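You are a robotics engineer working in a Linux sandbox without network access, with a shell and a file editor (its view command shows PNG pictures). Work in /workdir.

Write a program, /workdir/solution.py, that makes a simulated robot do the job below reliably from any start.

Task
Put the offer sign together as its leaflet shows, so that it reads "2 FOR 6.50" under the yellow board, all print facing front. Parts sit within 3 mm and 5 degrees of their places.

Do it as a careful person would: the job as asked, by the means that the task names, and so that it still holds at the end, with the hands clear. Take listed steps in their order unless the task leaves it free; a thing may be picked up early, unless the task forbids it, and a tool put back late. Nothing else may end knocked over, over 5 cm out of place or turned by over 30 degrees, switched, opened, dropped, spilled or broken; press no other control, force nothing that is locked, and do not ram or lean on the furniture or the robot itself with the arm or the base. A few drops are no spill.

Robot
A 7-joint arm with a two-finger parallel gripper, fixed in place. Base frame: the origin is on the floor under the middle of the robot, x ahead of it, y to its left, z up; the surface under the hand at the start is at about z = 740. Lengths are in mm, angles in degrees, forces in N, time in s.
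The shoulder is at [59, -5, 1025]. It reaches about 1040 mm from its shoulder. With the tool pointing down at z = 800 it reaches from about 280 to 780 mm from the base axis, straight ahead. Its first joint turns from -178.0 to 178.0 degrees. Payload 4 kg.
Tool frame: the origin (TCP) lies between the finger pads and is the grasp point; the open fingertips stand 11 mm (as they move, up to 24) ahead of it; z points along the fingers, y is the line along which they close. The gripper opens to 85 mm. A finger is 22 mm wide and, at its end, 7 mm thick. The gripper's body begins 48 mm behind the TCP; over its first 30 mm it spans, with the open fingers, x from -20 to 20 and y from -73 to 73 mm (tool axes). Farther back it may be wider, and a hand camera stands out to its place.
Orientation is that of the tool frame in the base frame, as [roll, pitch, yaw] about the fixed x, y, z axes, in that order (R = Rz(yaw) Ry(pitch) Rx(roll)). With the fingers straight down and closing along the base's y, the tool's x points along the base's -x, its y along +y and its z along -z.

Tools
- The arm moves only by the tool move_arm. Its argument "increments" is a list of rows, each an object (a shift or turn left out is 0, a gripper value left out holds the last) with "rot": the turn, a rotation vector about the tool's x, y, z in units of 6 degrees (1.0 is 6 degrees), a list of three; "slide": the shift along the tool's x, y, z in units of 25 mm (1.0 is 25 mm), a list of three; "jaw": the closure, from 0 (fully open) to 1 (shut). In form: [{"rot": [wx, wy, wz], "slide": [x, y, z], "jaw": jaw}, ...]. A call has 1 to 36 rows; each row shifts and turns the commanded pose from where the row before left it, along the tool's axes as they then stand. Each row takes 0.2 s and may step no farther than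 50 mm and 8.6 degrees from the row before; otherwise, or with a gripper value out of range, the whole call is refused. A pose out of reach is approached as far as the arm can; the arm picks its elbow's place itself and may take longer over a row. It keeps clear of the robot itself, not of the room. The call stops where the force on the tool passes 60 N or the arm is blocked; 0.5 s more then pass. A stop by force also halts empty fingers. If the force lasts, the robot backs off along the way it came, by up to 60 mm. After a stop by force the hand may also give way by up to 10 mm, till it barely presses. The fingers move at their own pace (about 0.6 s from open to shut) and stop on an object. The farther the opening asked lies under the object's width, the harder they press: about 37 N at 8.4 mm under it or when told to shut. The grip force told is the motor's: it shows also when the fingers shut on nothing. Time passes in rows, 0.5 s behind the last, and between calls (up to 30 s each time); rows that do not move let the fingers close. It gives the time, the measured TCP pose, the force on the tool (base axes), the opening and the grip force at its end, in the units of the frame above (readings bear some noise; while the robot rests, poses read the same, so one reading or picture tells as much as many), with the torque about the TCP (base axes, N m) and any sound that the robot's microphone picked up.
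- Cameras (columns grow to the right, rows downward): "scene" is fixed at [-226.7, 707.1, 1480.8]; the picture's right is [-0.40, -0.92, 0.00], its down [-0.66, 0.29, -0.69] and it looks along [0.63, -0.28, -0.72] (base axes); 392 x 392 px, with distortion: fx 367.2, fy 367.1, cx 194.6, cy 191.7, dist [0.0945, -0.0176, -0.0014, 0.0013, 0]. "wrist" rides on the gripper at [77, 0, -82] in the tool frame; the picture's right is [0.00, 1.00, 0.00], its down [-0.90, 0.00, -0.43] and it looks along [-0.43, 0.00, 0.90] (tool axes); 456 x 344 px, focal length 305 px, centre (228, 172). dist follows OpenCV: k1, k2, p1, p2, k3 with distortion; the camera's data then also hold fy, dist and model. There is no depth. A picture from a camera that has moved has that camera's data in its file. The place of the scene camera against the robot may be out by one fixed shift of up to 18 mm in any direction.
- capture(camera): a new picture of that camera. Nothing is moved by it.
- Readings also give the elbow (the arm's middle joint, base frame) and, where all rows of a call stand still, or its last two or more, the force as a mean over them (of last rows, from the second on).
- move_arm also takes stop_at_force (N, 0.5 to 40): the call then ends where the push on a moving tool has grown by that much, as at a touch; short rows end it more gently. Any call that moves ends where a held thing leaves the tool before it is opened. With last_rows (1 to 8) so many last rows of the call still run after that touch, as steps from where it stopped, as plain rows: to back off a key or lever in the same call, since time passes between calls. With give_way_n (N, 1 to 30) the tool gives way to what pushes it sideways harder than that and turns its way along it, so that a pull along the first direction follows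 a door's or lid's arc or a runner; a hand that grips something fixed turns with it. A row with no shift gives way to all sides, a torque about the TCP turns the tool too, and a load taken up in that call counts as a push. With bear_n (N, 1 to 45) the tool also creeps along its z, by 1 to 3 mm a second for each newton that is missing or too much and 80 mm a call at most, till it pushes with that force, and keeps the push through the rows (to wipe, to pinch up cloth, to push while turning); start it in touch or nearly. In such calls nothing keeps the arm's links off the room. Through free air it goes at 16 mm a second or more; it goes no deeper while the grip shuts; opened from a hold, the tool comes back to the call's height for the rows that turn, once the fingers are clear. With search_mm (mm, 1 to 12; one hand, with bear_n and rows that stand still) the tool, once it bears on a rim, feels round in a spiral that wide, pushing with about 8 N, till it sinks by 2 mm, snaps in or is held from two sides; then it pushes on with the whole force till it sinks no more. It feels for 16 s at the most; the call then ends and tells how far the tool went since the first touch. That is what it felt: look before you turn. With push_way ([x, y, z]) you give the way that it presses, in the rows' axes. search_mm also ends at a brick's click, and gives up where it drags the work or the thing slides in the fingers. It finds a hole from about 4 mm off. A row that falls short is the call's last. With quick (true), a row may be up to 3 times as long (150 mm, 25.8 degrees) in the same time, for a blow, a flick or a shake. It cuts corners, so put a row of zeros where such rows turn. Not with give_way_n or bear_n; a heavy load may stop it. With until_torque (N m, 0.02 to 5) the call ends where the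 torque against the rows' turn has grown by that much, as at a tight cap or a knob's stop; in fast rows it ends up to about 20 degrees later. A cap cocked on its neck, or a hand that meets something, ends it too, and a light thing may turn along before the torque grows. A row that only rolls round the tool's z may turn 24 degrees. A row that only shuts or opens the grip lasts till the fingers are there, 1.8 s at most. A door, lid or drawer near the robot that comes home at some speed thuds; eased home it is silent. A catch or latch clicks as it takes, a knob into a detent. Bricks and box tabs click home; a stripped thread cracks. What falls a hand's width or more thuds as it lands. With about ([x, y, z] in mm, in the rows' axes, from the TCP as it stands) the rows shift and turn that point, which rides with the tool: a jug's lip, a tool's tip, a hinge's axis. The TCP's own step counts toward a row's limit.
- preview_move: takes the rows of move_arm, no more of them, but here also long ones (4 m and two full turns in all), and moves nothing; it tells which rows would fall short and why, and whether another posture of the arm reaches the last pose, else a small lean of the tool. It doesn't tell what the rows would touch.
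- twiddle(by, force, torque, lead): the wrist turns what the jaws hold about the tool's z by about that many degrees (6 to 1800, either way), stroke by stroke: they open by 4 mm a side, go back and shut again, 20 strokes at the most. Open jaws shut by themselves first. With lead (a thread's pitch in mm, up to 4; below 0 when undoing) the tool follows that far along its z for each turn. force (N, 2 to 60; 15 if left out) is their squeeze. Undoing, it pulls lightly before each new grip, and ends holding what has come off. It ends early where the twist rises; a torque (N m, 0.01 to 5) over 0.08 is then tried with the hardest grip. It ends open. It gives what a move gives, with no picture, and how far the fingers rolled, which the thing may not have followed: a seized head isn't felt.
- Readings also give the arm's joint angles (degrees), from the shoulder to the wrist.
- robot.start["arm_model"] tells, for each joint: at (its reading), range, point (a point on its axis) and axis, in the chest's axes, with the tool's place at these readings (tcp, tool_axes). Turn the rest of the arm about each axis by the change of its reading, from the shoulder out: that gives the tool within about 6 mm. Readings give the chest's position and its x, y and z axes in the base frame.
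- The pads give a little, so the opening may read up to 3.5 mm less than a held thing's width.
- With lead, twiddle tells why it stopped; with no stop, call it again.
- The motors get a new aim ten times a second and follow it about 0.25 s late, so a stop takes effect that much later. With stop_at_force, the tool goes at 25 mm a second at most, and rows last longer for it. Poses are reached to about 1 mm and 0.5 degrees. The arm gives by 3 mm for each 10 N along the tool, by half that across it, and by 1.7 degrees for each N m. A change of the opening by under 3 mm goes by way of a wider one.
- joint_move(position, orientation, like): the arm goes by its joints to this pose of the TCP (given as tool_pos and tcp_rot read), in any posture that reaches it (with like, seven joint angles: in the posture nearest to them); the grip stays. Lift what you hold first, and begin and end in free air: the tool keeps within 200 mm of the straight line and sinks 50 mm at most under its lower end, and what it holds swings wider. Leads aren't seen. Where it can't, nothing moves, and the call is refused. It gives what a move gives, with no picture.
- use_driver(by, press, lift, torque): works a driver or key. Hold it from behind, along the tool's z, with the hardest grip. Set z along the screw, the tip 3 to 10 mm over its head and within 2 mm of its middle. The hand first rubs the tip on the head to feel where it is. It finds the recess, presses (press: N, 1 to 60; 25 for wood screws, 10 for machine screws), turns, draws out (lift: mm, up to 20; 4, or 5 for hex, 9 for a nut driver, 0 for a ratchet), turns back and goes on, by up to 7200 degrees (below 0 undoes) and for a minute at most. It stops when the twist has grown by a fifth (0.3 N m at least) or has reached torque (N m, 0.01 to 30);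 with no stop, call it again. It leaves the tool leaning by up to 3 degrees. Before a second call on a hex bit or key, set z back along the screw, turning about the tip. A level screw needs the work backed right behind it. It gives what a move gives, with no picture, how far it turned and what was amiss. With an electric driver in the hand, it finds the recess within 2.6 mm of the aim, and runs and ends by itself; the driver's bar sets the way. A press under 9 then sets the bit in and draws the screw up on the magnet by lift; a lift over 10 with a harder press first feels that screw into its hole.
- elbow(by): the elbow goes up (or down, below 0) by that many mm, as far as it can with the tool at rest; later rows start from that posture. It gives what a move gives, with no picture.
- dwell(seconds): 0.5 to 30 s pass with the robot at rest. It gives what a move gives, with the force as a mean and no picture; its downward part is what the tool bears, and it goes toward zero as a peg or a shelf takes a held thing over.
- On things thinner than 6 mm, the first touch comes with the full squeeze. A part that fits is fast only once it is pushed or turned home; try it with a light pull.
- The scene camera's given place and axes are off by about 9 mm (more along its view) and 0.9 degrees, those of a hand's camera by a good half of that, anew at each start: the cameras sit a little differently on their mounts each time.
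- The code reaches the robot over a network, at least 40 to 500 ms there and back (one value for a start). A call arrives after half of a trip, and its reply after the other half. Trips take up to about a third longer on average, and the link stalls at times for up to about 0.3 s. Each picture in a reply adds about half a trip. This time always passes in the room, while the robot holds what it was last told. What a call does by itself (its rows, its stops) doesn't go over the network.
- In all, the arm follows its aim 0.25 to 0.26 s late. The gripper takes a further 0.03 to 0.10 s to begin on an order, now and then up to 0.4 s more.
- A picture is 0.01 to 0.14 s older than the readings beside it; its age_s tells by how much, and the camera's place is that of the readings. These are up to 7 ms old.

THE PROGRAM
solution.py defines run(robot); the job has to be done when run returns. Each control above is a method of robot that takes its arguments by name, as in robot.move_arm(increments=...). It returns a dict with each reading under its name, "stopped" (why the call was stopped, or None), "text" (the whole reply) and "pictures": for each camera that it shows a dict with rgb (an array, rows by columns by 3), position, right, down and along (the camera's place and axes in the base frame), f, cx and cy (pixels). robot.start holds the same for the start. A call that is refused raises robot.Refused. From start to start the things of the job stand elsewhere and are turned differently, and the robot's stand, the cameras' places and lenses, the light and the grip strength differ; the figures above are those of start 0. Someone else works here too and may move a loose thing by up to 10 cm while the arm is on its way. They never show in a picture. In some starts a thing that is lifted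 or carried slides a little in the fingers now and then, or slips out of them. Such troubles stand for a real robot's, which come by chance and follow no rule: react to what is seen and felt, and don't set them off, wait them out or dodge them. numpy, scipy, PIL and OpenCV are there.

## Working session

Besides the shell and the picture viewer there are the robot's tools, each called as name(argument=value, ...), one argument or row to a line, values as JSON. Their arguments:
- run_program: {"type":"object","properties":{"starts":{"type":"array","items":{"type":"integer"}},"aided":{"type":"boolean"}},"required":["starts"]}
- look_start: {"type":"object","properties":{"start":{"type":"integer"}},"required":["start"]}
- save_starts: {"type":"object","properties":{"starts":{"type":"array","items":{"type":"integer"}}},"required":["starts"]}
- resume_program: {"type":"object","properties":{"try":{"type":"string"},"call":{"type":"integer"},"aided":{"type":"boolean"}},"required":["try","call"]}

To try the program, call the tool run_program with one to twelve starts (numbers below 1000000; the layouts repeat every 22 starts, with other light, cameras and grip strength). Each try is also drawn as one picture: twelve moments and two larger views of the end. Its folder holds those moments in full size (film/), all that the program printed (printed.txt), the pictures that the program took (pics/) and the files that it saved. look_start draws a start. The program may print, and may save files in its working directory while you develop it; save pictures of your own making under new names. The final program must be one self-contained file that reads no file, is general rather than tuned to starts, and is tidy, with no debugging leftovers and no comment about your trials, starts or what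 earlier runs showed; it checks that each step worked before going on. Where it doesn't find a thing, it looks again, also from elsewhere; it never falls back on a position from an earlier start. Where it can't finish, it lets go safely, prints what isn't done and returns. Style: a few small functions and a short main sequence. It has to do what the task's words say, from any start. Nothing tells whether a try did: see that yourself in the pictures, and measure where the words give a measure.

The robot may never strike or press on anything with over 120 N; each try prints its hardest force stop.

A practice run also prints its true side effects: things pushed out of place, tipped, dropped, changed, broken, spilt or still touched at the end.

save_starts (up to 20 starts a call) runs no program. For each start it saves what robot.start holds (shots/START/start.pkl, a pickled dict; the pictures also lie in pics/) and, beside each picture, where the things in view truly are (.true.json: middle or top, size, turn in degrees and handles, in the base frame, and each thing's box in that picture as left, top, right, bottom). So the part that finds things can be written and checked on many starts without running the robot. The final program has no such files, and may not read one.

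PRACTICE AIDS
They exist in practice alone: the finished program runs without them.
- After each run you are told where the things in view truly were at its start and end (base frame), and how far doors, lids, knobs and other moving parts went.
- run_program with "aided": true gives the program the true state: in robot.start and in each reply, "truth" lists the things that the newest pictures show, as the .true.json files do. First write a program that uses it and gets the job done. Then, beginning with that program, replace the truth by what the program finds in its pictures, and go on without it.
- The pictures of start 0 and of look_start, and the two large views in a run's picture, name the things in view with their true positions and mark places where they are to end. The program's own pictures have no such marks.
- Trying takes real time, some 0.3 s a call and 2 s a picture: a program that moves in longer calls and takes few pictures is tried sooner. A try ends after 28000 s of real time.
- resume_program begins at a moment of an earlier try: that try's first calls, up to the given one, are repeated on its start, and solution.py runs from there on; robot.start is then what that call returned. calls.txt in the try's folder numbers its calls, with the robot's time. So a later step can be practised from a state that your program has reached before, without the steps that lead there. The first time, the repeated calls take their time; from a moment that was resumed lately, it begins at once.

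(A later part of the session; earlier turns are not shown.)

run_program(
  starts=[627,628,631,633,634,635],
)

```text
start 627: the program ran to its end; ended at 1254 s after 469 calls; force stops 0; side effects: none; picture: runs/054_start627/film.png
truly, at the start (base frame, mm): sign foot middle [233.0, 514.0, 771.0], turned -35.0 degrees; figure two block middle [232.0, 637.0, 765.0], turned 138.0 degrees; word block middle [137.0, 420.0, 765.0], turned -132.0 degrees; figure six block middle [254.0, 336.0, 765.0], turned -113.0 degrees; figure five block middle [162.0, 719.0, 765.0], turned -21.0 degrees; figure zero block middle [89.0, 667.0, 765.0], turned 154.0 degrees; end piece middle [37.0, 629.0, 765.0], turned 156.0 degrees; grooved post middle [464.0, 481.0, 798.0], turned -104.0 degrees; grooved post middle [514.0, 468.0, 798.0], turned -104.0 degrees; offer board middle [310.0, 665.0, 785.0], turned -45.0 degrees; pen carton middle [488.0, 170.0, 749.0], turned 44.0 degrees; figure three block middle [412.0, 352.0, 765.0], turned -40.0 degrees; brown mailer left inner wall middle [583.0, 118.0, 741.0], turned to 0.0 degrees (shut 90.0, open 0.0); index tab carton middle [601.0, 276.0, 749.0], turned 49.0 degrees; brown mailer left wall top middle [606.0, 94.0, 741.0], turned to 0.0 degrees (shut 90.0, open 0.0); post holder middle [489.0, 474.0, 755.0], turned -14.0 degrees
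truly, at the end (base frame, mm): sign foot middle [233.0, 515.0, 771.0], turned -35.0 degrees; figure two block middle [161.0, 565.0, 777.0], turned -35.0 degrees; word block middle [199.0, 538.0, 777.0], turned -35.0 degrees; figure six block middle [241.0, 509.0, 777.0], turned -35.0 degrees; figure five block middle [274.0, 486.0, 777.0], turned -35.0 degrees; figure zero block middle [302.0, 466.0, 777.0], turned -35.0 degrees; end piece middle [327.0, 449.0, 777.0], turned -35.0 degrees; grooved post middle [136.0, 583.0, 824.0], turned -35.0 degrees; grooved post middle [331.0, 446.0, 824.0], turned 145.0 degrees; offer board middle [233.0, 516.0, 853.0], turned -35.0 degrees; card holder middle [312.0, 666.0, 751.0], turned -46.0 degrees; sign leaflet middle [388.0, 825.0, 873.0], turned -49.0 degrees; figure eight block middle [53.0, 466.0, 765.0], turned -36.0 degrees
truly, parts that move: brown mailer left inner wall turns from 90 (shut) to 0 (open) degrees: 0 at the start, 0 to 0 on the way, 0 at the end; brown mailer left wall top turns from 90 (shut) to 0 (open) degrees: 0 at the start, 0 to 0 on the way, 0 at the end; brown mailer left outer wall turns from 90 (shut) to 0 (open) degrees: -0 at the start, -0 to -0 on the way, -0 at the end; brown mailer left back ear turns from 90 (shut) to 0 (open) degrees: 0 at the start, 0 to 0 on the way, 0 at the end; brown mailer left front ear turns from 90 (shut) to 0 (open) degrees: -0 at the start, -0 to -0 on the way, -0 at the end; brown mailer left lid wing turns from 90 (shut) to 0 (open) degrees: 0 at the start, 0 to 0 on the way, 0 at the end
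Setback: the arm stopped on its way (INJECTED the held thing left the tool).

start 628: the program ran to its end; ended at 2006 s after 680 calls; force stops 0; side effects: none; picture: runs/054_start628/film.png
truly, at the start (base frame, mm): sign foot middle [315.0, 533.0, 771.0], turned -46.0 degrees; figure two block middle [270.0, 414.0, 765.0], turned 79.0 degrees; word block middle [120.0, 688.0, 765.0], turned 140.0 degrees; figure six block middle [605.0, 388.0, 765.0], turned -132.0 degrees; figure five block middle [46.0, 678.0, 765.0], turned -21.0 degrees; figure zero block middle [73.0, 555.0, 765.0], turned 0.0 degrees; end piece middle [238.0, 698.0, 765.0], turned 51.0 degrees; grooved post middle [518.0, 489.0, 798.0], turned -142.0 degrees; grooved post middle [550.0, 448.0, 798.0], turned -142.0 degrees; offer board middle [384.0, 629.0, 785.0], turned -59.0 degrees; figure eight block middle [158.0, 500.0, 765.0], turned -50.0 degrees
truly, at the end (base frame, mm): sign foot middle [315.0, 533.0, 771.0], turned -46.0 degrees; figure two block middle [254.0, 596.0, 777.0], turned -46.0 degrees; word block middle [286.0, 563.0, 777.0], turned -46.0 degrees; figure six block middle [321.0, 527.0, 777.0], turned -46.0 degrees; figure five block middle [349.0, 499.0, 777.0], turned -46.0 degrees; figure zero block middle [372.0, 474.0, 777.0], turned -46.0 degrees; end piece middle [394.0, 452.0, 777.0], turned -47.0 degrees; grooved post middle [524.0, 187.0, 747.0], turned -114.0 degrees; grooved post middle [233.0, 618.0, 824.0], turned -46.0 degrees; offer board middle [384.0, 629.0, 785.0], turned -59.0 degrees; pen carton middle [564.0, 164.0, 749.0], turned 50.0 degrees; brown mailer left inner wall middle [654.0, 118.0, 741.0],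 turned to 0.0 degrees (shut 90.0, open 0.0); brown mailer left wall top middle [677.0, 94.0, 741.0], turned to 0.0 degrees (shut 90.0, open 0.0); brown mailer left front ear middle [650.0, 4.0, 741.0], turned to -0.0 degrees (shut 90.0, open 0.0); brown mailer left outer wall middle [701.0, 70.0, 741.0], turned to -0.0 degrees (shut 90.0, open 0.0); index tab carton middle [672.0, 276.0, 749.0], turned 49.0 degrees
truly, parts that move: brown mailer left inner wall turns from 90 (shut) to 0 (open) degrees: 0 at the start, 0 to 0 on the way, 0 at the end; brown mailer left wall top turns from 90 (shut) to 0 (open) degrees: 0 at the start, 0 to 0 on the way, 0 at the end; brown mailer left outer wall turns from 90 (shut) to 0 (open) degrees: -0 at the start, -0 to -0 on the way, -0 at the end; brown mailer left back ear turns from 90 (shut) to 0 (open) degrees: 0 at the start, 0 to 0 on the way, 0 at the end; brown mailer left lid wing turns from 90 (shut) to 0 (open) degrees: 0 at the start, 0 to 0 on the way, 0 at the end; brown mailer left front ear turns from 90 (shut) to 0 (open) degrees: -0 at the start, -0 to -0 on the way, -0 at the end
Setback: the post does not enter its joint.
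Setback: the arm stopped on its way (stopped in row 8: the held thing left the tool; the commanded pose is now the measured one).
Setback: the arm stopped on its way (stopped in row 3: the force on the tool changed by as much as was asked; the commanded pose now lies on the row's line, as far along as the tool got).
Setback: the arm stopped on its way (stopped in row 3: the force on the tool changed by as much as was asked; the commanded pose now lies on the row's line, as far along as the tool got).
Setback: the arm stopped on its way (stopped in row 3: the force on the tool changed by as much as was asked; the commanded pose now lies on the row's line, as far along as the tool got).
EXC RuntimeError('too many calls')

start 631: the program ran to its end; ended at 1406 s after 490 calls; force stops 0; side effects: none; picture: runs/054_start631/film.png
truly, at the start (base frame, mm): sign foot middle [258.0, 534.0, 771.0], turned 134.0 degrees; figure two block middle [374.0, 325.0, 765.0], turned 60.0 degrees; word block middle [432.0, 230.0, 765.0], turned 171.0 degrees; figure six block middle [349.0, 582.0, 765.0], turned -24.0 degrees; figure five block middle [230.0, 794.0, 765.0], turned 126.0 degrees; figure zero block middle [-2.0, 635.0, 765.0], turned 63.0 degrees; end piece middle [286.0, 673.0, 765.0], turned -174.0 degrees; grooved post middle [462.0, 492.0, 798.0], turned -160.0 degrees; grooved post middle [479.0, 443.0, 798.0], turned -160.0 degrees; offer board middle [393.0, 666.0, 785.0], turned -42.0 degrees; figure eight block middle [122.0, 536.0, 765.0], turned -50.0 degrees
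truly, at the end (base frame, mm): sign foot middle [257.0, 534.0, 771.0], turned 134.0 degrees; figure two block middle [318.0, 471.0, 777.0], turned 134.0 degrees; word block middle [286.0, 505.0, 777.0], turned 134.0 degrees; figure six block middle [250.0, 542.0, 777.0], turned 134.0 degrees; figure five block middle [223.0, 571.0, 777.0], turned 134.0 degrees; figure zero block middle [199.0, 595.0, 777.0], turned 133.0 degrees; end piece middle [178.0, 618.0, 777.0], turned 134.0 degrees; grooved post middle [174.0, 621.0, 824.0], turned -46.0 degrees; grooved post middle [340.0, 448.0, 824.0], turned 134.0 degrees; offer board middle [258.0, 534.0, 853.0], turned 134.0 degrees; figure eight block middle [122.0, 536.0, 765.0], turned -50.0 degrees; card holder middle [400.0, 675.0, 751.0], turned -42.0 degrees
truly, parts that move: brown mailer left inner wall turns from 90 (shut) to 0 (open) degrees: 0 at the start, 0 to 0 on the way, 0 at the end; brown mailer left wall top turns from 90 (shut) to 0 (open) degrees: 0 at the start, 0 to 0 on the way, 0 at the end; brown mailer left back ear turns from 90 (shut) to 0 (open) degrees: 0 at the start, 0 to 0 on the way, 0 at the end; brown mailer left outer wall turns from 90 (shut) to 0 (open) degrees: -0 at the start, -0 to -0 on the way, -0 at the end
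Setback: the arm stopped on its way (stopped in row 12: the held thing left the tool; the commanded pose is now the measured one).
Setback: the arm stopped on its way (stopped in row 13: the held thing left the tool; the commanded pose is now the measured one).
Setback: the arm stopped on its way (INJECTED the held thing left the tool).

start 633: the program ran to its end; ended at 1400 s after 527 calls; force stops 0; side effects: none; picture: runs/054_start633/film.png
truly, at the start (base frame, mm): sign foot middle [332.0, 463.0, 771.0], turned -41.0 degrees; figure two block middle [211.0, 435.0, 765.0], turned 82.0 degrees; word block middle [9.0, 541.0, 765.0], turned -125.0 degrees; figure six block middle [327.0, 263.0, 765.0], turned 48.0 degrees; figure five block middle [173.0, 678.0, 765.0], turned 16.0 degrees; figure zero block middle [95.0, 604.0, 765.0], turned -61.0 degrees; end piece middle [263.0, 738.0, 765.0], turned -2.0 degrees; grooved post middle [507.0, 470.0, 798.0], turned -154.0 degrees; grooved post middle [530.0, 423.0, 798.0], turned -154.0 degrees; offer board middle [371.0, 616.0, 785.0], turned -46.0 degrees; figure eight block middle [122.0, 465.0, 765.0], turned -50.0 degrees; figure three block middle [447.0, 316.0, 765.0], turned -40.0 degrees; post holder middle [518.0, 446.0, 755.0], turned -64.0 degrees; card holder middle [370.0, 616.0, 751.0], turned -46.0 degrees; pen carton middle [523.0, 134.0, 749.0], turned 44.0 degrees
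truly, at the end (base frame, mm): sign foot middle [332.0, 463.0, 771.0], turned -42.0 degrees; figure two block middle [266.0, 522.0, 777.0], turned -42.0 degrees; word block middle [300.0, 491.0, 777.0], turned -42.0 degrees; figure six block middle [338.0, 457.0, 777.0], turned -42.0 degrees; figure five block middle [368.0, 431.0, 777.0], turned -42.0 degrees; figure zero block middle [394.0, 408.0, 777.0], turned -42.0 degrees; end piece middle [417.0, 387.0, 777.0], turned -42.0 degrees; grooved post middle [243.0, 542.0, 824.0], turned -41.0 degrees; grooved post middle [420.0, 384.0, 824.0], turned 138.0 degrees; offer board middle [318.0, 564.0, 751.0], turned -42.0 degrees; card holder middle [371.0, 617.0, 751.0], turned -47.0 degrees; post holder middle [519.0, 446.0, 755.0], turned -64.0 degrees; sign leaflet middle [627.0, 655.0, 873.0], turned -45.0 degrees; figure three block middle [447.0, 316.0, 765.0], turned -40.0 degrees
truly, parts that move: brown mailer left wall top turns from 90 (shut) to 0 (open) degrees: 0 at the start, 0 to 0 on the way, 0 at the end; brown mailer left outer wall turns from 90 (shut) to 0 (open) degrees: -0 at the start, -0 to -0 on the way, -0 at the end; brown mailer left inner wall turns from 90 (shut) to 0 (open) degrees: 0 at the start, 0 to 0 on the way, 0 at the end; brown mailer left back ear turns from 90 (shut) to 0 (open) degrees: 0 at the start, 0 to 0 on the way, 0 at the end; brown mailer left front ear turns from 90 (shut) to 0 (open) degrees: -0 at the start, -0 to -0 on the way, -0 at the end
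Setback: the arm stopped on its way (INJECTED the held thing left the tool).
Setback: the fingers cannot get at the board.
Setback: the fingers cannot get at the board.
Setback: the fingers cannot get at the board.
Setback: the fingers cannot get at the board.
Setback: the fingers cannot get at the board.
Not in place: ['board']. Reason: the fingers cannot get at the board.

start 634: the program ran to its end; ended at 1450 s after 537 calls; force stops 0; side effects: none; picture: runs/054_start634/film.png
truly, at the start (base frame, mm): sign foot middle [298.0, 526.0, 771.0], turned -46.0 degrees; figure two block middle [348.0, 331.0, 765.0], turned 12.0 degrees; word block middle [190.0, 358.0, 765.0], turned -111.0 degrees; figure six block middle [235.0, 427.0, 765.0], turned 139.0 degrees; figure five block middle [-2.0, 569.0, 765.0], turned -125.0 degrees; figure zero block middle [330.0, 740.0, 765.0], turned -148.0 degrees; end piece middle [210.0, 699.0, 765.0], turned 5.0 degrees; grooved post middle [532.0, 480.0, 798.0], turned -159.0 degrees; grooved post middle [551.0, 432.0, 798.0], turned -159.0 degrees; offer board middle [372.0, 584.0, 785.0], turned -45.0 degrees; figure eight block middle [122.0, 465.0, 765.0], turned -50.0 degrees; card holder middle [371.0, 583.0, 751.0], turned -45.0 degrees; figure three block middle [447.0, 316.0, 765.0], turned -40.0 degrees
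truly, at the end (base frame, mm): sign foot middle [298.0, 526.0, 771.0], turned -46.0 degrees; figure two block middle [238.0, 590.0, 777.0], turned -46.0 degrees; word block middle [270.0, 556.0, 777.0], turned -46.0 degrees; figure six block middle [306.0, 519.0, 777.0], turned -46.0 degrees; figure five block middle [333.0, 490.0, 777.0], turned -47.0 degrees; figure zero block middle [357.0, 465.0, 777.0], turned -46.0 degrees; end piece middle [378.0, 443.0, 777.0], turned -46.0 degrees; grooved post middle [381.0, 439.0, 824.0], turned 134.0 degrees; grooved post middle [217.0, 613.0, 824.0], turned -46.0 degrees; offer board middle [299.0, 526.0, 853.0], turned -46.0 degrees; card holder middle [371.0, 583.0, 751.0], turned -45.0 degrees; sign leaflet middle [521.0, 757.0, 873.0], turned -43.0 degrees; figure eight block middle [122.0, 465.0, 765.0], turned -50.0 degrees
truly, parts that move: brown mailer left inner wall turns from 90 (shut) to 0 (open) degrees: 0 at the start, 0 to 0 on the way, 0 at the end; brown mailer left wall top turns from 90 (shut) to 0 (open) degrees: 0 at the start, 0 to 0 on the way, 0 at the end; brown mailer left back ear turns from 90 (shut) to 0 (open) degrees: 0 at the start, 0 to 0 on the way, 0 at the end; brown mailer left outer wall turns from 90 (shut) to 0 (open) degrees: -0 at the start, -0 to -0 on the way, -0 at the end
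Setback: the arm stopped on its way (INJECTED the held thing left the tool).
Setback: the arm stopped on its way (stopped in row 4: the force on the tool changed by as much as was asked; the commanded pose now lies on the row's line, as far along as the tool got).
Setback: the arm stopped on its way (stopped in row 4: the force on the tool changed by as much as was asked; the commanded pose now lies on the row's line, as far along as the tool got).

start 635: the program ran to its end; ended at 1985 s after 706 calls; force stops 0; side effects: none; picture: runs/054_start635/film.png
truly, at the start (base frame, mm): sign foot middle [353.0, 455.0, 771.0], turned -46.0 degrees; figure two block middle [261.0, 294.0, 765.0], turned -52.0 degrees; word block middle [396.0, 191.0, 765.0], turned -40.0 degrees; figure six block middle [316.0, 340.0, 765.0], turned -171.0 degrees; figure five block middle [163.0, 514.0, 765.0], turned 82.0 degrees; figure zero block middle [101.0, 564.0, 765.0], turned -54.0 degrees; end piece middle [235.0, 712.0, 765.0], turned -129.0 degrees; grooved post middle [556.0, 365.0, 798.0], turned -100.0 degrees; grooved post middle [607.0, 356.0, 798.0], turned -100.0 degrees; offer board middle [421.0, 526.0, 785.0], turned -42.0 degrees; pen carton middle [559.0, 99.0, 749.0], turned 44.0 degrees; brown mailer left inner wall middle [654.0, 47.0, 741.0], turned to 0.0 degrees (shut 90.0, open 0.0); brown mailer left wall top middle [677.0, 23.0, 741.0], turned to 0.0 degrees (shut 90.0, open 0.0); index tab carton middle [672.0, 205.0, 749.0], turned 49.0 degrees; figure three block middle [483.0, 281.0, 765.0], turned -40.0 degrees; brown mailer left outer wall middle [701.0, 0.0, 741.0], turned to -0.0 degrees (shut 90.0, open 0.0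)
truly, at the end (base frame, mm): sign foot middle [353.0, 455.0, 771.0], turned -46.0 degrees; figure two block middle [292.0, 519.0, 777.0], turned -46.0 degrees; word block middle [324.0, 486.0, 777.0], turned -46.0 degrees; figure six block middle [360.0, 449.0, 777.0], turned -46.0 degrees; figure five block middle [387.0, 421.0, 777.0], turned -47.0 degrees; figure zero block middle [411.0, 396.0, 777.0], turned -46.0 degrees; end piece middle [433.0, 373.0, 777.0], turned -46.0 degrees; grooved post middle [436.0, 370.0, 824.0], turned 134.0 degrees; grooved post middle [270.0, 541.0, 824.0], turned -46.0 degrees; offer board middle [368.0, 496.0, 770.0], turned -46.0 degrees; card holder middle [422.0, 527.0, 751.0], turned -43.0 degrees; figure eight block middle [158.0, 430.0, 765.0], turned -50.0 degrees; sign leaflet middle [562.0, 630.0, 873.0], turned -41.0 degrees; figure three block middle [483.0, 281.0, 765.0], turned -40.0 degrees; post holder middle [579.0, 362.0, 755.0], turned -10.0 degrees
truly, parts that move: brown mailer left inner wall turns from 90 (shut) to 0 (open) degrees: 0 at the start, 0 to 0 on the way, 0 at the end; brown mailer left wall top turns from 90 (shut) to 0 (open) degrees: 0 at the start, 0 to 0 on the way, 0 at the end; brown mailer left outer wall turns from 90 (shut) to 0 (open) degrees: -0 at the start, -0 to -0 on the way, -0 at the end; brown mailer left front ear turns from 90 (shut) to 0 (open) degrees: -0 at the start, -0 to -0 on the way, -0 at the end; brown mailer left back ear turns from 90 (shut) to 0 (open) degrees: 0 at the start, 0 to 0 on the way, 0 at the end; brown mailer front wall turns from 90 (shut) to 0 (open) degrees: 0 at the start, 0 to 0 on the way, 0 at the end; brown mailer left lid wing turns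 from 90 (shut) to 0 (open) degrees: 0 at the start, 0 to 0 on the way, 0 at the end
Setback: the arm stopped on its way (stopped in row 9: the held thing left the tool; the commanded pose is now the measured one).
Setback: the arm stopped on its way (INJECTED the held thing left the tool).
Setback: the board does not stay in its place.
EXC RuntimeError('too many calls')
```

```bash
cd /workdir && cp bak/solution_053_final.py solution.py; awk '/STEP left post/{f=1} f' runs/054_start628/log.txt | grep -v "^  \[pic" | cut -c1-215 | head -75
```

```text
STEP left post call 294
  elbow [ 70.  44.  22.  73.  -9.  67. -96.] 
    track rack 0.82 [ 1.3 -0.9  0. ] [ 0.   0.  -0.1]
    track post 0.59 [ 0. -0.  0.] [ 0.1  0.1 -1.1]
    track post 0.53 [-0.   0.1  0. ] [ 0.4 -0.2 -1.4]
    track post 0.74 [0.2 0.1 0. ] [-0.2 -0.3 -0.6]
    track post 0.64 [ 0.1 -0.1  0. ] [-0.4  0.2 -1.4]
    track post 0.63 [ 0.1 -0.3  0. ] [-0.2 -0.2 -2.8]
    track post 0.70 [-0.2 -0.4  0. ] [-2.7  0.1 -4.7]
    track post 0.76 [-0.   0.3  0. ] [ 0.2 -0.  -2.3]
    track post 0.62 [0.2 0.3 0. ] [ 2.5 -0.1 -4.3]
  PLAN post [550.1 447.9 746. ] [  -0.5    0.1 -142.7] w14 c1.2 -> insert joint 0
  elbow [ 42.  50. -13.  47.  12.  82. 143.] 
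    track post 0.71 [ 0.7  0.1 -0. ] [ 0.  -0.   0.6]
  move True {'stop_at_force': 4} err [ 1.6 -0.1 -0.3] [0.1 0.1 0.1] F [-0.4, -0.3, 0.5] Tq [0.03, -0.02, -0.03] w 29.8  call 303
  PICKED post grasp [-0. -0. 99.] [  0. 180.   0.] skew [ 0. -0.  0.] [0. 0. 0.] w 13.9 20.9
  move True {'stop_at_force': 15} err [-0.  -0.8 -0. ] [-0.3 -0.4  0. ] F [-0.3, 0.7, -0.2] Tq [0.01, -0.01, -0.01] w 13.9  call 305
    track post 0.72 [ -0.3   0.5 -22.3] [ 0.1  0.4 -0. ]
    track foot 0.71 [ 1.9  0.1 -0. ] [ 0.   0.  -0.1]
    track tower 0.58 [-0.4  0.1  0. ] [0. 0. 0.]
    shift [-0.44  0.05  0.  ] slack 0.0
  move True {'step': 3, 'stop_at_force': 4} err [ 0.2  0.7 -1. ] [-0.2 -0.1  0.1] F [-0.3, 0.5, -1.1] Tq [0.0, 0.0, 0.0] w 13.9  call 309
  move False {'step': 1.2, 'stop_at_force': 4} err [  0.2   0.8 -11.2] [-0.1 -0.1  0.1] F [-0.4, -0.3, -0.9] Tq [0.0, 0.0, -0.01] w 13.9 stopped in row 8: touch call 310
    track post 0.70 [-0.5 -0.1  0.5] [ 0.  0. -0.]
    track foot 0.72 [ 0.3 -0.3  0. ] [ 0.  0. -0.]
    track tower 0.66 [-0.3 -0.1  0. ] [ 0.  0. -0.]
    shift [-0.26 -0.14  0.  ] slack 0.0
  move True {'step': 3, 'stop_at_force': 4} err [-1.1 -0.3 -2. ] [-0.1  0.1 -0.2] F [-0.4, -0.4, -0.8] Tq [-0.03, -0.01, -0.04] w 13.9  call 315
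  move False {'step': 1.2, 'stop_at_force': 4} err [ -1.1  -0.9 -12.3] [-0.   0.1  0.3] F [0.3, -0.1, 0.7] Tq [0.05, 0.01, -0.01] w 13.9 stopped in row 8: touch call 316
    track post 0.71 [ 1.  -0.5 -0.6] [-0.3 -0.3  0. ]
    track foot 0.72 [-0.2 -0.1 -0. ] [ 0.  0. -0.]
    track tower 0.65 [-0.2 -0.1  0. ] [0. 0. 0.]
    shift [-0.22 -0.07  0.  ] slack 0.0
  move True {'step': 3, 'stop_at_force': 4} err [-0.4  0.8  0. ] [ 0.1 -0.2  0.1] F [0.5, -0.6, -1.5] Tq [0.01, -0.04, 0.01] w 13.9  call 321
  move False {'step': 1.2, 'stop_at_force': 4} err [  0.5   0.4 -11.6] [ 0.2 -0.2  0.1] F [-0.3, 0.4, -0.4] Tq [-0.04, 0.0, -0.01] w 13.9 stopped in row 9: touch call 322
    track post 0.67 [-0.4 -0.3  0.6] [-0.2 -0.  -0. ]
    track foot 0.73 [ 0.  0. -0.] [ 0.  0. -0.]
    track tower 0.66 [-0.2 -0.1  0. ] [ 0.  0. -0.]
    shift [-0.21 -0.1   0.  ] slack 0.0
  move True {'step': 3, 'stop_at_force': 4} err [-0.6  0.8  0.3] [ 0.   0.2 -0.3] F [0.1, -0.6, -1.3] Tq [-0.05, -0.03, -0.01] w 13.9  call 327
  move False {'step': 1.2, 'stop_at_force': 4} err [ -0.8   0.4 -12.2] [ 0.   0.2 -0.3] F [0.0, -0.7, 1.6] Tq [-0.02, 0.02, 0.02] w 13.9 stopped in row 7: touch call 328
    track post 0.69 [ 0.3  0.2 -0.5] [ 0.  0. -0.]
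    track foot 0.73 [-0.2  0.1  0. ] [0. 0. 0.]
    track tower 0.65 [-0.2 -0.1  0. ] [0. 0. 0.]
    shift [-0.24 -0.11  0.  ] slack 0.0
  move True {'step': 3, 'stop_at_force': 4} err [ 0.4  0.1 -0.8] [-0.1  0.4 -0.2] F [0.6, 0.0, -0.7] Tq [-0.01, -0.03, 0.01] w 13.9  call 333
  move False {'step': 1.2, 'stop_at_force': 4} err [  0.4   1.4 -11.6] [-0.1  0.4 -0.2] F [-0.5, -0.1, 0.7] Tq [-0.01, 0.03, -0.04] w 13.9 stopped in row 8: touch call 334
    track post 0.66 [ 0.  -0.2  0.3] [-0.1 -0.  -0. ]
    track foot 0.73 [ 0.5  0.  -0. ] [ 0.  0. -0.]
    track tower 0.66 [-0.2 -0.1  0. ] [ 0.  0. -0.]
    shift [-0.17 -0.05  0.  ] slack 0.0
  move True {'step': 3, 'stop_at_force': 4} err [0.6 0.3 0.2] [-0.1  0.3 -0.1] F [0.2, 0.1, 0.0] Tq [-0.02, -0.02, 0.02] w 13.9  call 339
  move True {'step': 1.2, 'stop_at_force': 4} err [-0.3  0.2 -0. ] [ 0.1 -0.3 -0.3] F [0.3, 0.6, -1.0] Tq [0.04, -0.03, 0.01] w 13.9  call 340
  move True {'step': 4, 'stop_at_force': 10} err [ 0.1 -0.3 -0. ] [-0.1 -0.4 -0.2] F [-0.1, -1.2, -1.0] Tq [-0.11, -0.03, -0.03] w 13.9  call 341
  move False {'step': 1.2, 'stop_at_force': 8} err [ 0.6  0.5 -5.8] [-0.2 -0.2 -0.2] F [-0.3, 1.0, 0.4] Tq [0.02, 0.0, -0.02] w 13.9 stopped in row 14: touch call 342
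  SEAT [-0.5  0.9 -0.2] [ 0.2 -0.2  0.2]
    track foot 0.80 [-0.9  0.4 -0. ] [0.  0.  0.2]
  CHECK left post 0.72 [ 0.1 -0.1  1.1] [ 0.3 -0.1 -0.2]
DONE left post
STEP right post call 350
  elbow [  82.   57.   21.   30.  -11.   98. -117.] 
    track rack 0.73 [-0.2  0.4  0. ] [ 0.   0.  -0.4]
    track post 0.14 [ 1.  -0.7  0. ] [-1.4 -3.2 -3.3]
    track post 0.12 [0.  0.3 0. ] [-0.1 -0.5  0. ]
    track post 0.13 [-0.5  0.2  0. ] [ 0.2  1.7 -3.4]
    track post 0.13 [0.6 0.8 0. ] [ 2.7 -1.2 -3.1]
    track post 0.61 [-0.4  0.   0. ] [-0.   0.1 -2.8]
    track post 0.67 [ 0.1 -0.5  0. ] [-2.7 -0.  -4.7]
    track post 0.74 [ 0.5 -0.   0. ] [ 0.  -0.3 -2.5]
    track post 0.60 [-0.1  0.4  0. ] [ 2.4 -0.  -4.4]
  PLAN post [517.8 488.5 746. ] [  -0.3   -0.1 -144.9] w14 c1.0 -> insert joint 180
  elbow [ 39.  51. -20.  47.  18.  82. 141.] 
    track post 0.74 [ 0.2  0.4 -0. ] [0.  0.  2.7]
  move True {'stop_at_force': 4} err [ 0.8 -0.8  0.5] [-0.2 -0.1  0.2] F [-0.6, 0.3, -0.5] Tq [-0.01, -0.01, 0.01] w 31.9  call 359
  PICKED post grasp [-0. -0. 99.] [  0. 180.   0.] skew [ 0. -0.  0.] [-0. -0.  0.] w 13.7 20.7
```

```bash
cd /workdir && awk '/STEP left post/{f=1} f' runs/054_start628/log.txt | grep -E "STEP|FALLEN|TROUBLE|PLAN|PICKED|PUSH|CHECK|SEAT" | cut -c1-170; for r in 633 634 635; do echo "=== $r"; awk '/STEP board/{f=1} f' runs/054_start$r/log.txt | grep -E "FALLEN|TROUBLE|PLAN|PICKED|PUSH" | cut -c1-150 | head -$((r==633?5:20)); done
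```

```text
STEP left post call 294
  PLAN post [550.1 447.9 746. ] [  -0.5    0.1 -142.7] w14 c1.2 -> insert joint 0
  PICKED post grasp [-0. -0. 99.] [  0. 180.   0.] skew [ 0. -0.  0.] [0. 0. 0.] w 13.9 20.9
  SEAT [-0.5  0.9 -0.2] [ 0.2 -0.2  0.2]
  CHECK left post 0.72 [ 0.1 -0.1  1.1] [ 0.3 -0.1 -0.2]
STEP right post call 350
  PLAN post [517.8 488.5 746. ] [  -0.3   -0.1 -144.9] w14 c1.0 -> insert joint 180
  PICKED post grasp [-0. -0. 99.] [  0. 180.   0.] skew [ 0. -0.  0.] [-0. -0.  0.] w 13.7 20.7
TROUBLE the post does not enter its joint call 434
TROUBLE the arm stopped on its way (stopped in row 8: the held thing left the tool; the commanded pose is now the measured one) call 440
STEP right post call 461
  CHECK right post absent
  FALLEN post 0.34 pics [109, 110, 111, 112] [685.87 269.23 736.83] up [-0.02  0.51 -0.86]
  FALLEN post 0.35 pics [113, 114, 115, 116] [590.46 193.47 783.15] up [ 0.05 -0.63 -0.78]
  FALLEN post 0.75 pics [117, 118, 119, 120] [524.14 186.61 747.  ] up [ 1.  0. -0.]
  PLAN post [544.2 235.1 747. ] [ 52.4 -78.5  52.4] w14 c1.5 -> set_aside [201.5 470.8 747. ] [110.4 -29.6 110.4]
TROUBLE the arm stopped on its way (stopped in row 3: the force on the tool changed by as much as was asked; the commanded pose now lies on the row's line, as far along a
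STEP right post call 527
  CHECK right post absent
  FALLEN post 0.36 pics [133, 134, 135, 136] [687.47 257.82 742.61] up [-0.31  0.46  0.83]
  FALLEN post 0.35 pics [137, 138, 139, 140] [578.72 182.51 771.65] up [-0.6  -0.73 -0.33]
  FALLEN post 0.77 pics [141, 142, 143, 144] [523.97 186.59 747.  ] up [ 1.  0. -0.]
  PLAN post [544.1 235.1 747. ] [ 52.4 -78.5  52.4] w14 c1.5 -> set_aside [201.5 470.8 747. ] [110.4 -29.6 110.4]
TROUBLE the arm stopped on its way (stopped in row 3: the force on the tool changed by as much as was asked; the commanded pose now lies on the row's line, as far along a
STEP right post call 591
  CHECK right post absent
  FALLEN post 0.40 pics [157, 158, 159, 160] [689.7  259.55 736.91] up [-0.39 -0.36  0.85]
  FALLEN post 0.36 pics [161, 162, 163, 164] [580.18 201.02 776.89] up [ 0.21 -0.57 -0.79]
  FALLEN post 0.79 pics [165, 166, 167, 168] [524.07 186.75 747.  ] up [ 1. -0. -0.]
  PLAN post [544.2 235.3 747. ] [ 52.4 -78.5  52.4] w14 c1.5 -> set_aside [201.5 470.8 747. ] [110.4 -29.6 110.4]
TROUBLE the arm stopped on its way (stopped in row 3: the force on the tool changed by as much as was asked; the commanded pose now lies on the row's line, as far along a
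STEP right post call 654
  CHECK right post absent
  FALLEN post 0.37 pics [181, 182, 183, 184] [677.77 247.64 738.54] up [-0.31 -0.38  0.87]
  FALLEN post 0.40 pics [185, 186, 187, 188] [586.71 191.63 788.84] up [ 0.45 -0.55 -0.71]
=== 633
  PLAN board [371.1 616.4 746. ] [ -0.5   0.2 -46.4] w3 c1.0 -> insert joint 0
  PICKED board grasp [-0.  -0.  71.8] [  0. 180.   0.] skew [-0.  0.  0.] [0. 0. 0.] w 2.8 22.9
TROUBLE the arm stopped on its way (INJECTED the held thing left the tool) call 327
  FALLEN board 0.76 pics [88, 89, 90, 91] [317.48 563.69 751.86] up [-0.    0.96 -0.27]
TROUBLE the fingers cannot get at the board call 369
=== 634
  PLAN board [371.6 583.8 746. ] [ -0.7   0.3 -44.9] w3 c1.0 -> insert joint 0
  PICKED board grasp [-0.  -0.  71.8] [  0. 180.   0.] skew [0. 0. 0.] [0. 0. 0.] w 2.8 18.6
TROUBLE the arm stopped on its way (INJECTED the held thing left the tool) call 297
  FALLEN board 0.85 pics [82, 83, 84, 85] [170.43 527.9  741.5 ] up [-0. -1.  0.]
  PLAN board [198.9 554.5 741.5] [ 84.5 -36.7 -36.7] w78 c3.7 -> set_aside [528.  452.4 771.5] [86.7 28.4 28.4]
TROUBLE the arm stopped on its way (stopped in row 4: the force on the tool changed by as much as was asked; the commanded pose now lies on the row's 
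  FALLEN board 0.85 pics [99, 100, 101, 102] [170.39 527.78 741.5 ] up [-0. -1.  0.]
  PLAN board [198.8 554.4 741.5] [ 84.5 -36.6 -36.6] w78 c3.7 -> set_aside [527.5 452.5 771.5] [86.7 28.4 28.4]
TROUBLE the arm stopped on its way (stopped in row 4: the force on the tool changed by as much as was asked; the commanded pose now lies on the row's 
  FALLEN board 0.85 pics [116, 117, 118, 119] [170.51 527.66 741.5 ] up [ 0. -1. -0.]
  PLAN board [199.  554.3 741.5] [ 84.5 -36.6 -36.6] w78 c3.7 -> set_aside [527.5 452.6 771.5] [86.7 28.5 28.5]
  PICKED board grasp [-45.   12.5  39. ] [90.  0.  0.] skew [-0.  0.  0.] [ 0. -0.  0.] w 78.1 23.2
  FALLEN board 0.82 pics [123, 124, 125, 126] [553.79 423.02 771.95] up [ 0.   -1.    0.01]
  PLAN board [530.5 454.3 771.7] [86.2 28.8 28.7] w3 c7.5 -> insert joint 0
  PICKED board grasp [-2.8  0.  71.6] [179.4   0.   14.1] skew [ 0.  -5.9  1.6] [-30.   0.  -0.] w 13.0 23.2
  PICKED board grasp [-2.8  0.  71.6] [179.4   0.   14.1] skew [0. 0. 0.] [ 0. -0.  0.] w 2.7 19.2
  PLAN board [301.2 523.3 813.4] [  0.2  -0.9 -46.4] w3 c1.0 -> insert joint 0
  PICKED board grasp [-0.  -0.  71.8] [  0. 180.   0.] skew [0. 0. 0.] [ 0.  0. -0.] w 2.6 18.6
=== 635
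  PLAN board [420.5 527.2 746. ] [ -0.6   0.2 -42.2] w3 c1.0 -> insert joint 0
  PICKED board grasp [-0.  -0.  71.8] [  0. 180.   0.] skew [ 0.  0. -0.] [-0. -0. -0.] w 2.7 25.2
TROUBLE the arm stopped on its way (INJECTED the held thing left the tool) call 387
  FALLEN board 0.74 pics [108, 109, 110, 111] [366.92 495.41 770.95] up [ 0.    0.66 -0.75]
  PUSH [348.6 477.5 829. ] [165.8 -70.   -0. ] [-41.86  42.98   0.  ]
  FALLEN board 0.73 pics [113, 114, 115, 116] [366.85 495.29 771.25] up [ 0.   -0.65  0.76]
  PUSH [348.6 477.4 829.4] [165.9 -69.9  -0. ] [-41.93  42.92   0.  ]
  FALLEN board 0.75 pics [118, 119, 120, 121] [367.07 495.11 771.14] up [-0.   -0.65 -0.76]
  PUSH [348.9 477.2 829.3] [165.9 -69.8  -0. ] [-41.98  42.87   0.  ]
  FALLEN board 0.74 pics [123, 124, 125, 126] [366.83 495.28 771.29] up [ 0.    0.65 -0.76]
  PUSH [348.6 477.5 829.5] [165.9 -69.9  -0. ] [-41.92  42.92   0.  ]
  FALLEN board 0.76 pics [128, 129, 130, 131] [367.08 495.39 771.13] up [ 0.   -0.65  0.76]
  PUSH [348.8 477.5 829.3] [165.9 -69.8  -0. ] [-41.95  42.9    0.  ]
  FALLEN board 0.71 pics [133, 134, 135, 136] [367.07 495.43 771.18] up [-0.   -0.65 -0.76]
  PUSH [348.8 477.6 829.3] [165.9 -69.8  -0. ] [-41.97  42.87   0.  ]
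  FALLEN board 0.74 pics [138, 139, 140, 141] [366.99 495.4  771.4 ] up [-0.    0.66  0.76]
TROUBLE the board does not stay in its place call 548
  FALLEN board 0.75 pics [153, 154, 155, 156] [366.98 495.66 771.25] up [ 0.    0.65 -0.76]
  PUSH [348.8 477.8 829.5] [165.9 -69.7  -0. ] [-41.99  42.85   0.  ]
  FALLEN board 0.72 pics [158, 159, 160, 161] [366.83 495.5  771.4 ] up [0.   0.65 0.76]
```

```bash
cd /workdir && awk '/STEP right post/{f=1} f' runs/054_start628/log.txt | grep -E "track post|shift|'step': 1.2|TROUBLE|pic" | sed -n 10,75p | cut -c1-150 | grep -v "^  \[pic" | sed "s/{'step': 1.2, 'stop_at_force': 4}//"; echo; awk '/STEP right post/{f=1} f' runs/054_start628/log.txt | grep "^  \[pic" | head -5;  awk '/STEP left post/{f=1} /STEP board/{f=0} f' runs/052_start628/log.txt | grep -E "STEP|SEAT|CHECK|shift" | cut -c1-100
```

```text
    track post 0.74 [ 0.2  0.4 -0. ] [0.  0.  2.7]
    track post 0.24 [ 8.8 -0.2 18.5] [ 0.  -6.2 -0. ]
    shift [ 0.75 -0.44  0.  ] slack 0.0
  move False  err [-0.1 -1.  -9.8] [ 0.2 -0.2 -0.2] F [0.2, 1.3, 1.9] Tq [0.12, -0.01, -0.02] w 14.3 stopped in row 9
    track post 0.33 [-20.9  -0.3 -12.5] [0.  6.3 0. ]
    shift [ 0.14 -0.45  0.  ] slack 0.0
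    track post 0.39 [-6.3 -0.5 -3.1] [-0.1  5.2  0.1]
    shift [ 0.41 -0.1   0.  ] slack 0.0
    track post 0.38 [-9.4 -0.5  2.1] [-0.1  4.1  0. ]
    shift [ 0.43 -0.11  0.  ] slack 0.0
    track post 0.37 [ 0.5 -0.4 -0.5] [-0.1 -0.3  0. ]
    shift [ 0.42 -0.17  0.  ] slack 0.0
    track post 0.36 [-0.6  0.2  0.2] [0.  0.3 0. ]
    shift [ 0.38 -0.17  0.  ] slack 0.0
    track post 0.35 [ 2.1  0.  -0.3] [ 0.  -0.8  0. ]
    shift [ 0.34 -0.15  0.  ] slack 0.0
    track post 0.35 [ 0.8 -0.2 -0.4] [-0.1 -0.2  0. ]
    shift [ 0.44 -0.2   0.  ] slack 0.0
    track post 0.35 [-10.9   0.2   1.4] [0.1 5.5 0. ]
    shift [ 0.43 -0.28  0.  ] slack 0.0
    track post 0.35 [0.3 0.1 1.8] [-0.  -1.8  0. ]
    shift [ 0.25 -0.15  0.  ] slack 0.0
    track post 0.37 [ 1.9 -0.2 -1.6] [-0.1  0.5  0. ]
    shift [ 0.33 -0.18  0.  ] slack 0.0
  move False  err [ -5.9  -0.1 -17.3] [ 0.2 -0.1  0. ] F [0.5, 0.0, 1.2] Tq [0.03, -0.08, 0.0] w 14.3 stopped in row 
    track post 0.37 [-6.8 -0.  -1.2] [0.  4.4 0. ]
    shift [ 0.46 -0.13  0.  ] slack 0.0
  move False  err [ -4.5  -1.2 -13.1] [ 0.1 -0.2 -0. ] F [0.4, 0.7, 0.1] Tq [-0.03, -0.03, -0.01] w 14.3 stopped in r
    track post 0.33 [11.9 -0.4  1.4] [-0.2 -6.7 -0.1]
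    shift [-0.02 -0.1   0.  ] slack 0.0
    track post 0.38 [-0.6  0.1  0.7] [-0.1 -0.3  0. ]
    shift [ 0.42 -0.09  0.  ] slack 0.0
TROUBLE the post does not enter its joint call 434
TROUBLE the arm stopped on its way (stopped in row 8: the held thing left the tool; the commanded pose is now the measured one) call 440

  [pic 80 call 354 t=973] q [ 36.  52. -29.  47.  24.  83. 138.]
  [pic 81 call 358 t=985] q [49. 59.  8. 38. -6. 84. -9.]
  [pic 82 call 363 t=999] q [ 66.  41.  27.  73. -19.  70. -85.]
  [pic 83 call 369 t=1013] q [ 67.  41.  26.  72. -18.  71. -86.]
  [pic 84 call 374 t=1022] q [ 63.  40.  24.  72. -22.  72. -83.]
STEP left post call 294
    shift [-0.26 -0.1   0.  ] slack 0.0
  SEAT [-0.  -0.2 -0.6] [-0.1  0.2 -0.2]
  CHECK left post 0.71 [-0.1 -0.2  0.6] [ 0.2  0.  -0.2]
STEP right post call 320
    shift [-0.89 -0.19  0.  ] slack -0.0
    shift [-0.9  -0.25  0.  ] slack -0.0
  SEAT [0.4 0.6 0.5] [ 0.1 -0.4  0.1]
  CHECK right post 0.78 [ 0.4  0.3 -0.1] [-0.2 -0.1 -0.1]
```

```bash
cd /workdir && cat > dev/dabs.py <<'E'
import glob,re
for f in sorted(glob.glob('runs/05[024]_*/log.txt')):
    out=[]; step=None
    for l in open(f):
        if l.startswith('STEP'): step=l[5:].split(' call')[0]; n=0; first=None; pk=False
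        if 'PICKED' in l: pk=True; first=None
        if step and 'post' in step:
            if pk and first is None and 'track post' in l: first=l.split('post')[1].strip()
            if '  shift' in l: n+=1
            if 'SEAT' in l: out.append('%s n=%d seat %s hand %s'%(step[0],n,re.sub(' +',' ',l.split('SEAT')[1].split(']')[0]),re.sub(' +',' ',first or '')))
    print(f[5:17],' | '.join(out))
E
python3 dev/dabs.py
```

```text
050_start615 l n=1 seat  [-0.1 -0.1 -0.1 hand 0.70 [-0.7 0. -0. ] [0. 0.4 0.1] | r n=1 seat  [-1.4 0.4 0.1 hand 0.77 [-1.3 -0.3 0.1] [-0.2 0.8 -0. ]
050_start616 l n=1 seat  [-0.2 -0.1 -0.4 hand 0.73 [ 0.3 -0. -0.4] [-0.1 0.6 0. ] | r n=1 seat  [ 1.2 -0.5 -0.8 hand 0.77 [-1.2 -0.2 -0.9] [-0.2 1.3 0. ]
050_start617 l n=2 seat  [-0.5 0. 0.1 hand 0.75 [-0.8 0. 0.2] [0.1 0.7 0. ] | r n=1 seat  [-1.7 0.2 0.1 hand 0.76 [-0.9 -0.4 0.2] [-0. 0.7 0.1]
050_start618 l n=1 seat  [-0.2 -0. 0.2 hand 0.70 [-0.7 -0.4 0.2] [-0.1 0.8 0.1] | r n=1 seat  [-0.2 0.3 0.  hand 0.71 [-1.2 -0.2 -0.1] [0.1 0.9 0.1]
050_start619 l n=1 seat  [-0.3 -0.2 -0.5 hand 0.76 [ 0.2 0.5 -0.6] [0.1 0.5 0. ] | r n=1 seat  [ 0.3 -0.7 -0.7 hand 0.70 [-1.3 -0.2 -0.6] [-0.1 0.8 -0. ]
050_start620 l n=2 seat  [ 0.3 0.5 -1.8 hand 0.62 [-5.1 0.6 -2.1] [0.1 3. 0. ] | r n=1 seat  [ 0.4 -0.2 -0.7 hand 0.81 [-1.1 -0.2 -0.8] [-0.2 0.8 -0. ]
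050_start621 l n=1 seat  [-0.3 0.6 -0.9 hand 0.74 [-0.1 -0. -1. ] [0.1 0.7 0. ] | r n=1 seat  [ 0.9 -0.1 0.8 hand 0.77 [-1.5 0.1 0.7] [0.1 0.4 0.1]
050_start622 l n=1 seat  [-0.9 -0.4 -0.8 hand 0.81 [ 0.3 -0.4 -2. ] [-0.1 -0.9 -0. ] | r n=1 seat  [ 0.2 1.1 -0.9 hand 0.78 [-0.2 0.9 -1.2] [ 0.3 0.6 -0. ]
050_start623 l n=1 seat  [-0.2 0.1 -0.4 hand 0.75 [-0.2 0.5 -0.5] [-0.1 0.5 -0.1] | r n=1 seat  [-0.6 -0.5 -0.2 hand 0.81 [-0.1 -0. -0.2] [-0.2 0.7 -0. ]
050_start624 l n=1 seat  [-0.2 -0.1 -1.  hand 0.69 [ 0.5 -0.1 -0.8] [-0.1 0.4 -0. ] | r n=1 seat  [ 0.3 0.8 -0.7 hand 0.73 [ 0.8 0.7 -0.8] [ 0.2 0.3 -0. ]
050_start625 l n=1 seat  [-0.7 -0.5 0.1 hand 0.76 [-0.4 -0.9 -0. ] [-0.3 0.4 -0.1] | r n=1 seat  [ 0.5 -0.9 0.5 hand 0.79 [-1.7 0.2 0.4] [-0. 0.3 0.1]
050_start626 l n=1 seat  [-0.5 0.1 -1.2 hand 0.75 [-0.2 -0.4 -1.4] [ 0. -0.8 -0. ] | r n=2 seat  [-0.2 -0.2 0.3 hand 0.71 [-0.8 0.3 0.6] [-0. 0.5 0.1]
052_start615 l n=2 seat  [-0.5 -0.1 0.1 hand 0.73 [ 0.3 -0. -1.6] [ 0. 1. -0.] | r n=1 seat  [ 1.2 0.2 -0.6 hand 0.71 [-0.6 -0.2 -0.5] [ 0. 0.9 -0.1]
052_start618 l n=2 seat  [-0.2 0.5 1.  hand 0.75 [-0.4 0.1 0.8] [0.1 0.4 0. ] | r n=1 seat  [-0.2 0.3 -0.2 hand 0.72 [-0.3 0.1 -0.2] [0.2 0.7 0. ]
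052_start619 l n=1 seat  [ 0.4 -0.2 -1.2 hand 0.76 [ 0.3 0.5 -1.1] [0.2 0.5 0. ] | r n=1 seat  [ 1. -0.5 0.3 hand 0.77 [-1. -0.3 0.4] [-0. 0.3 -0. ]
052_start626 l n=5 seat  [-0.8 0.3 0.2 hand 0.74 [-0.3 -0.1 -2.5] [-0. 0.5 -0.1] | r n=1 seat  [-0.1 -0.5 -0.8 hand 0.71 [-0.7 0.7 -1. ] [ 0.1 1. -0. ]
052_start627 l n=2 seat  [-0.5 0.4 0.  hand 0.70 [0.2 0.2 1. ] [ 0.1 0.3 -0.1] | r n=1 seat  [ 0.5 -0.8 -1.2 hand 0.69 [-0.6 -0.1 -1.3] [-0.1 1.4 0. ]
052_start628 l n=1 seat  [-0. -0.2 -0.6 hand 0.63 [-0.8 0.3 -0.6] [-0. 0.9 -0.1] | r n=2 seat  [0.4 0.6 0.5 hand 0.72 [-0.7 -0.3 -1.3] [-0.1 0.9 -0.1]
052_start629 l n=1 seat  [-0.3 0.3 -0.9 hand 0.76 [-0.8 -0.3 -0.7] [-0. 0.7 -0. ] | r n=1 seat  [-0.5 0.3 -0.5 hand 0.81 [-0.7 -0. -0.5] [0. 0.8 0. ]
052_start630 l n=1 seat  [-0.5 -0.1 0.6 hand 0.71 [-0.6 0.8 0.5] [ 0.3 -0. 0. ] | r n=1 seat  [-0.8 -0.6 -1.7 hand 0.71 [-1. -0.5 -1.5] [-0.2 1.2 -0. ]
052_start631 l n=1 seat  [-0.4 0.1 -1.  hand 0.80 [-0.5 0.2 -1.2] [ 0.2 -0.9 0. ] | r n=1 seat  [-0.3 1. -0.8 hand 0.69 [ 0.3 -0. -1. ] [-0.1 0.4 -0.1]
052_start632 l n=1 seat  [0.2 0.2 1.2 hand 0.65 [ 0.7 -0.3 0.7] [-0.2 -0.1 -0. ] | r n=1 seat  [ 1.7 -0.2 -2.2 hand 0.66 [-0.9 0.2 -3.4] [ 0. 1.3 -0. ]
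054_start627 l n=1 seat  [-0.2 -0.5 -0.9 hand 0.69 [-0.1 -0.1 -0.9] [ 0.2 0.9 -0. ] | r n=1 seat  [-0.1 -0.2 0.4 hand 0.71 [-0.8 -0.3 0.2] [-0. 0.7 0.1]
054_start628 l n=6 seat  [-0.5 0.9 -0.2 hand 0.72 [ -0.3 0.5 -22.3] [ 0.1 0.4 -0. ]
054_start631 l n=1 seat  [-0.5 -0.3 -0.1 hand 0.76 [-0.4 0.2 -0.1] [-0.1 0.5 -0.1] | r n=1 seat  [-0.8 0. -1.3 hand 0.72 [ 0.7 0.1 -1.4] [-0.1 0.7 -0. ]
054_start633 l n=1 seat  [-0.2 -0. -0.2 hand 0.77 [-0. 0.1 -0.4] [0.1 0.3 0. ] | r n=1 seat  [ 0.4 0.1 -1.4 hand 0.74 [ 0. -0.2 -1.4] [ 0.1 1.1 -0. ]
054_start634 l n=1 seat  [ 0.7 0.1 -0.5 hand 0.78 [-1.7 -0.6 -0.7] [-0.1 1.3 -0. ] | r n=1 seat  [-0.1 -0.3 -0.3 hand 0.77 [-1.3 0.3 -0.3] [0.1 0.7 0. ]
054_start635 l n=1 seat  [-0. -0.1 -0.8 hand 0.76 [-0.1 0.8 -0.6] [ 0.3 0.4 -0. ] | r n=1 seat  [-0.8 0.2 0.2 hand 0.75 [ 0.1 -0.3 0.2] [-0.1 0.3 -0. ]
```

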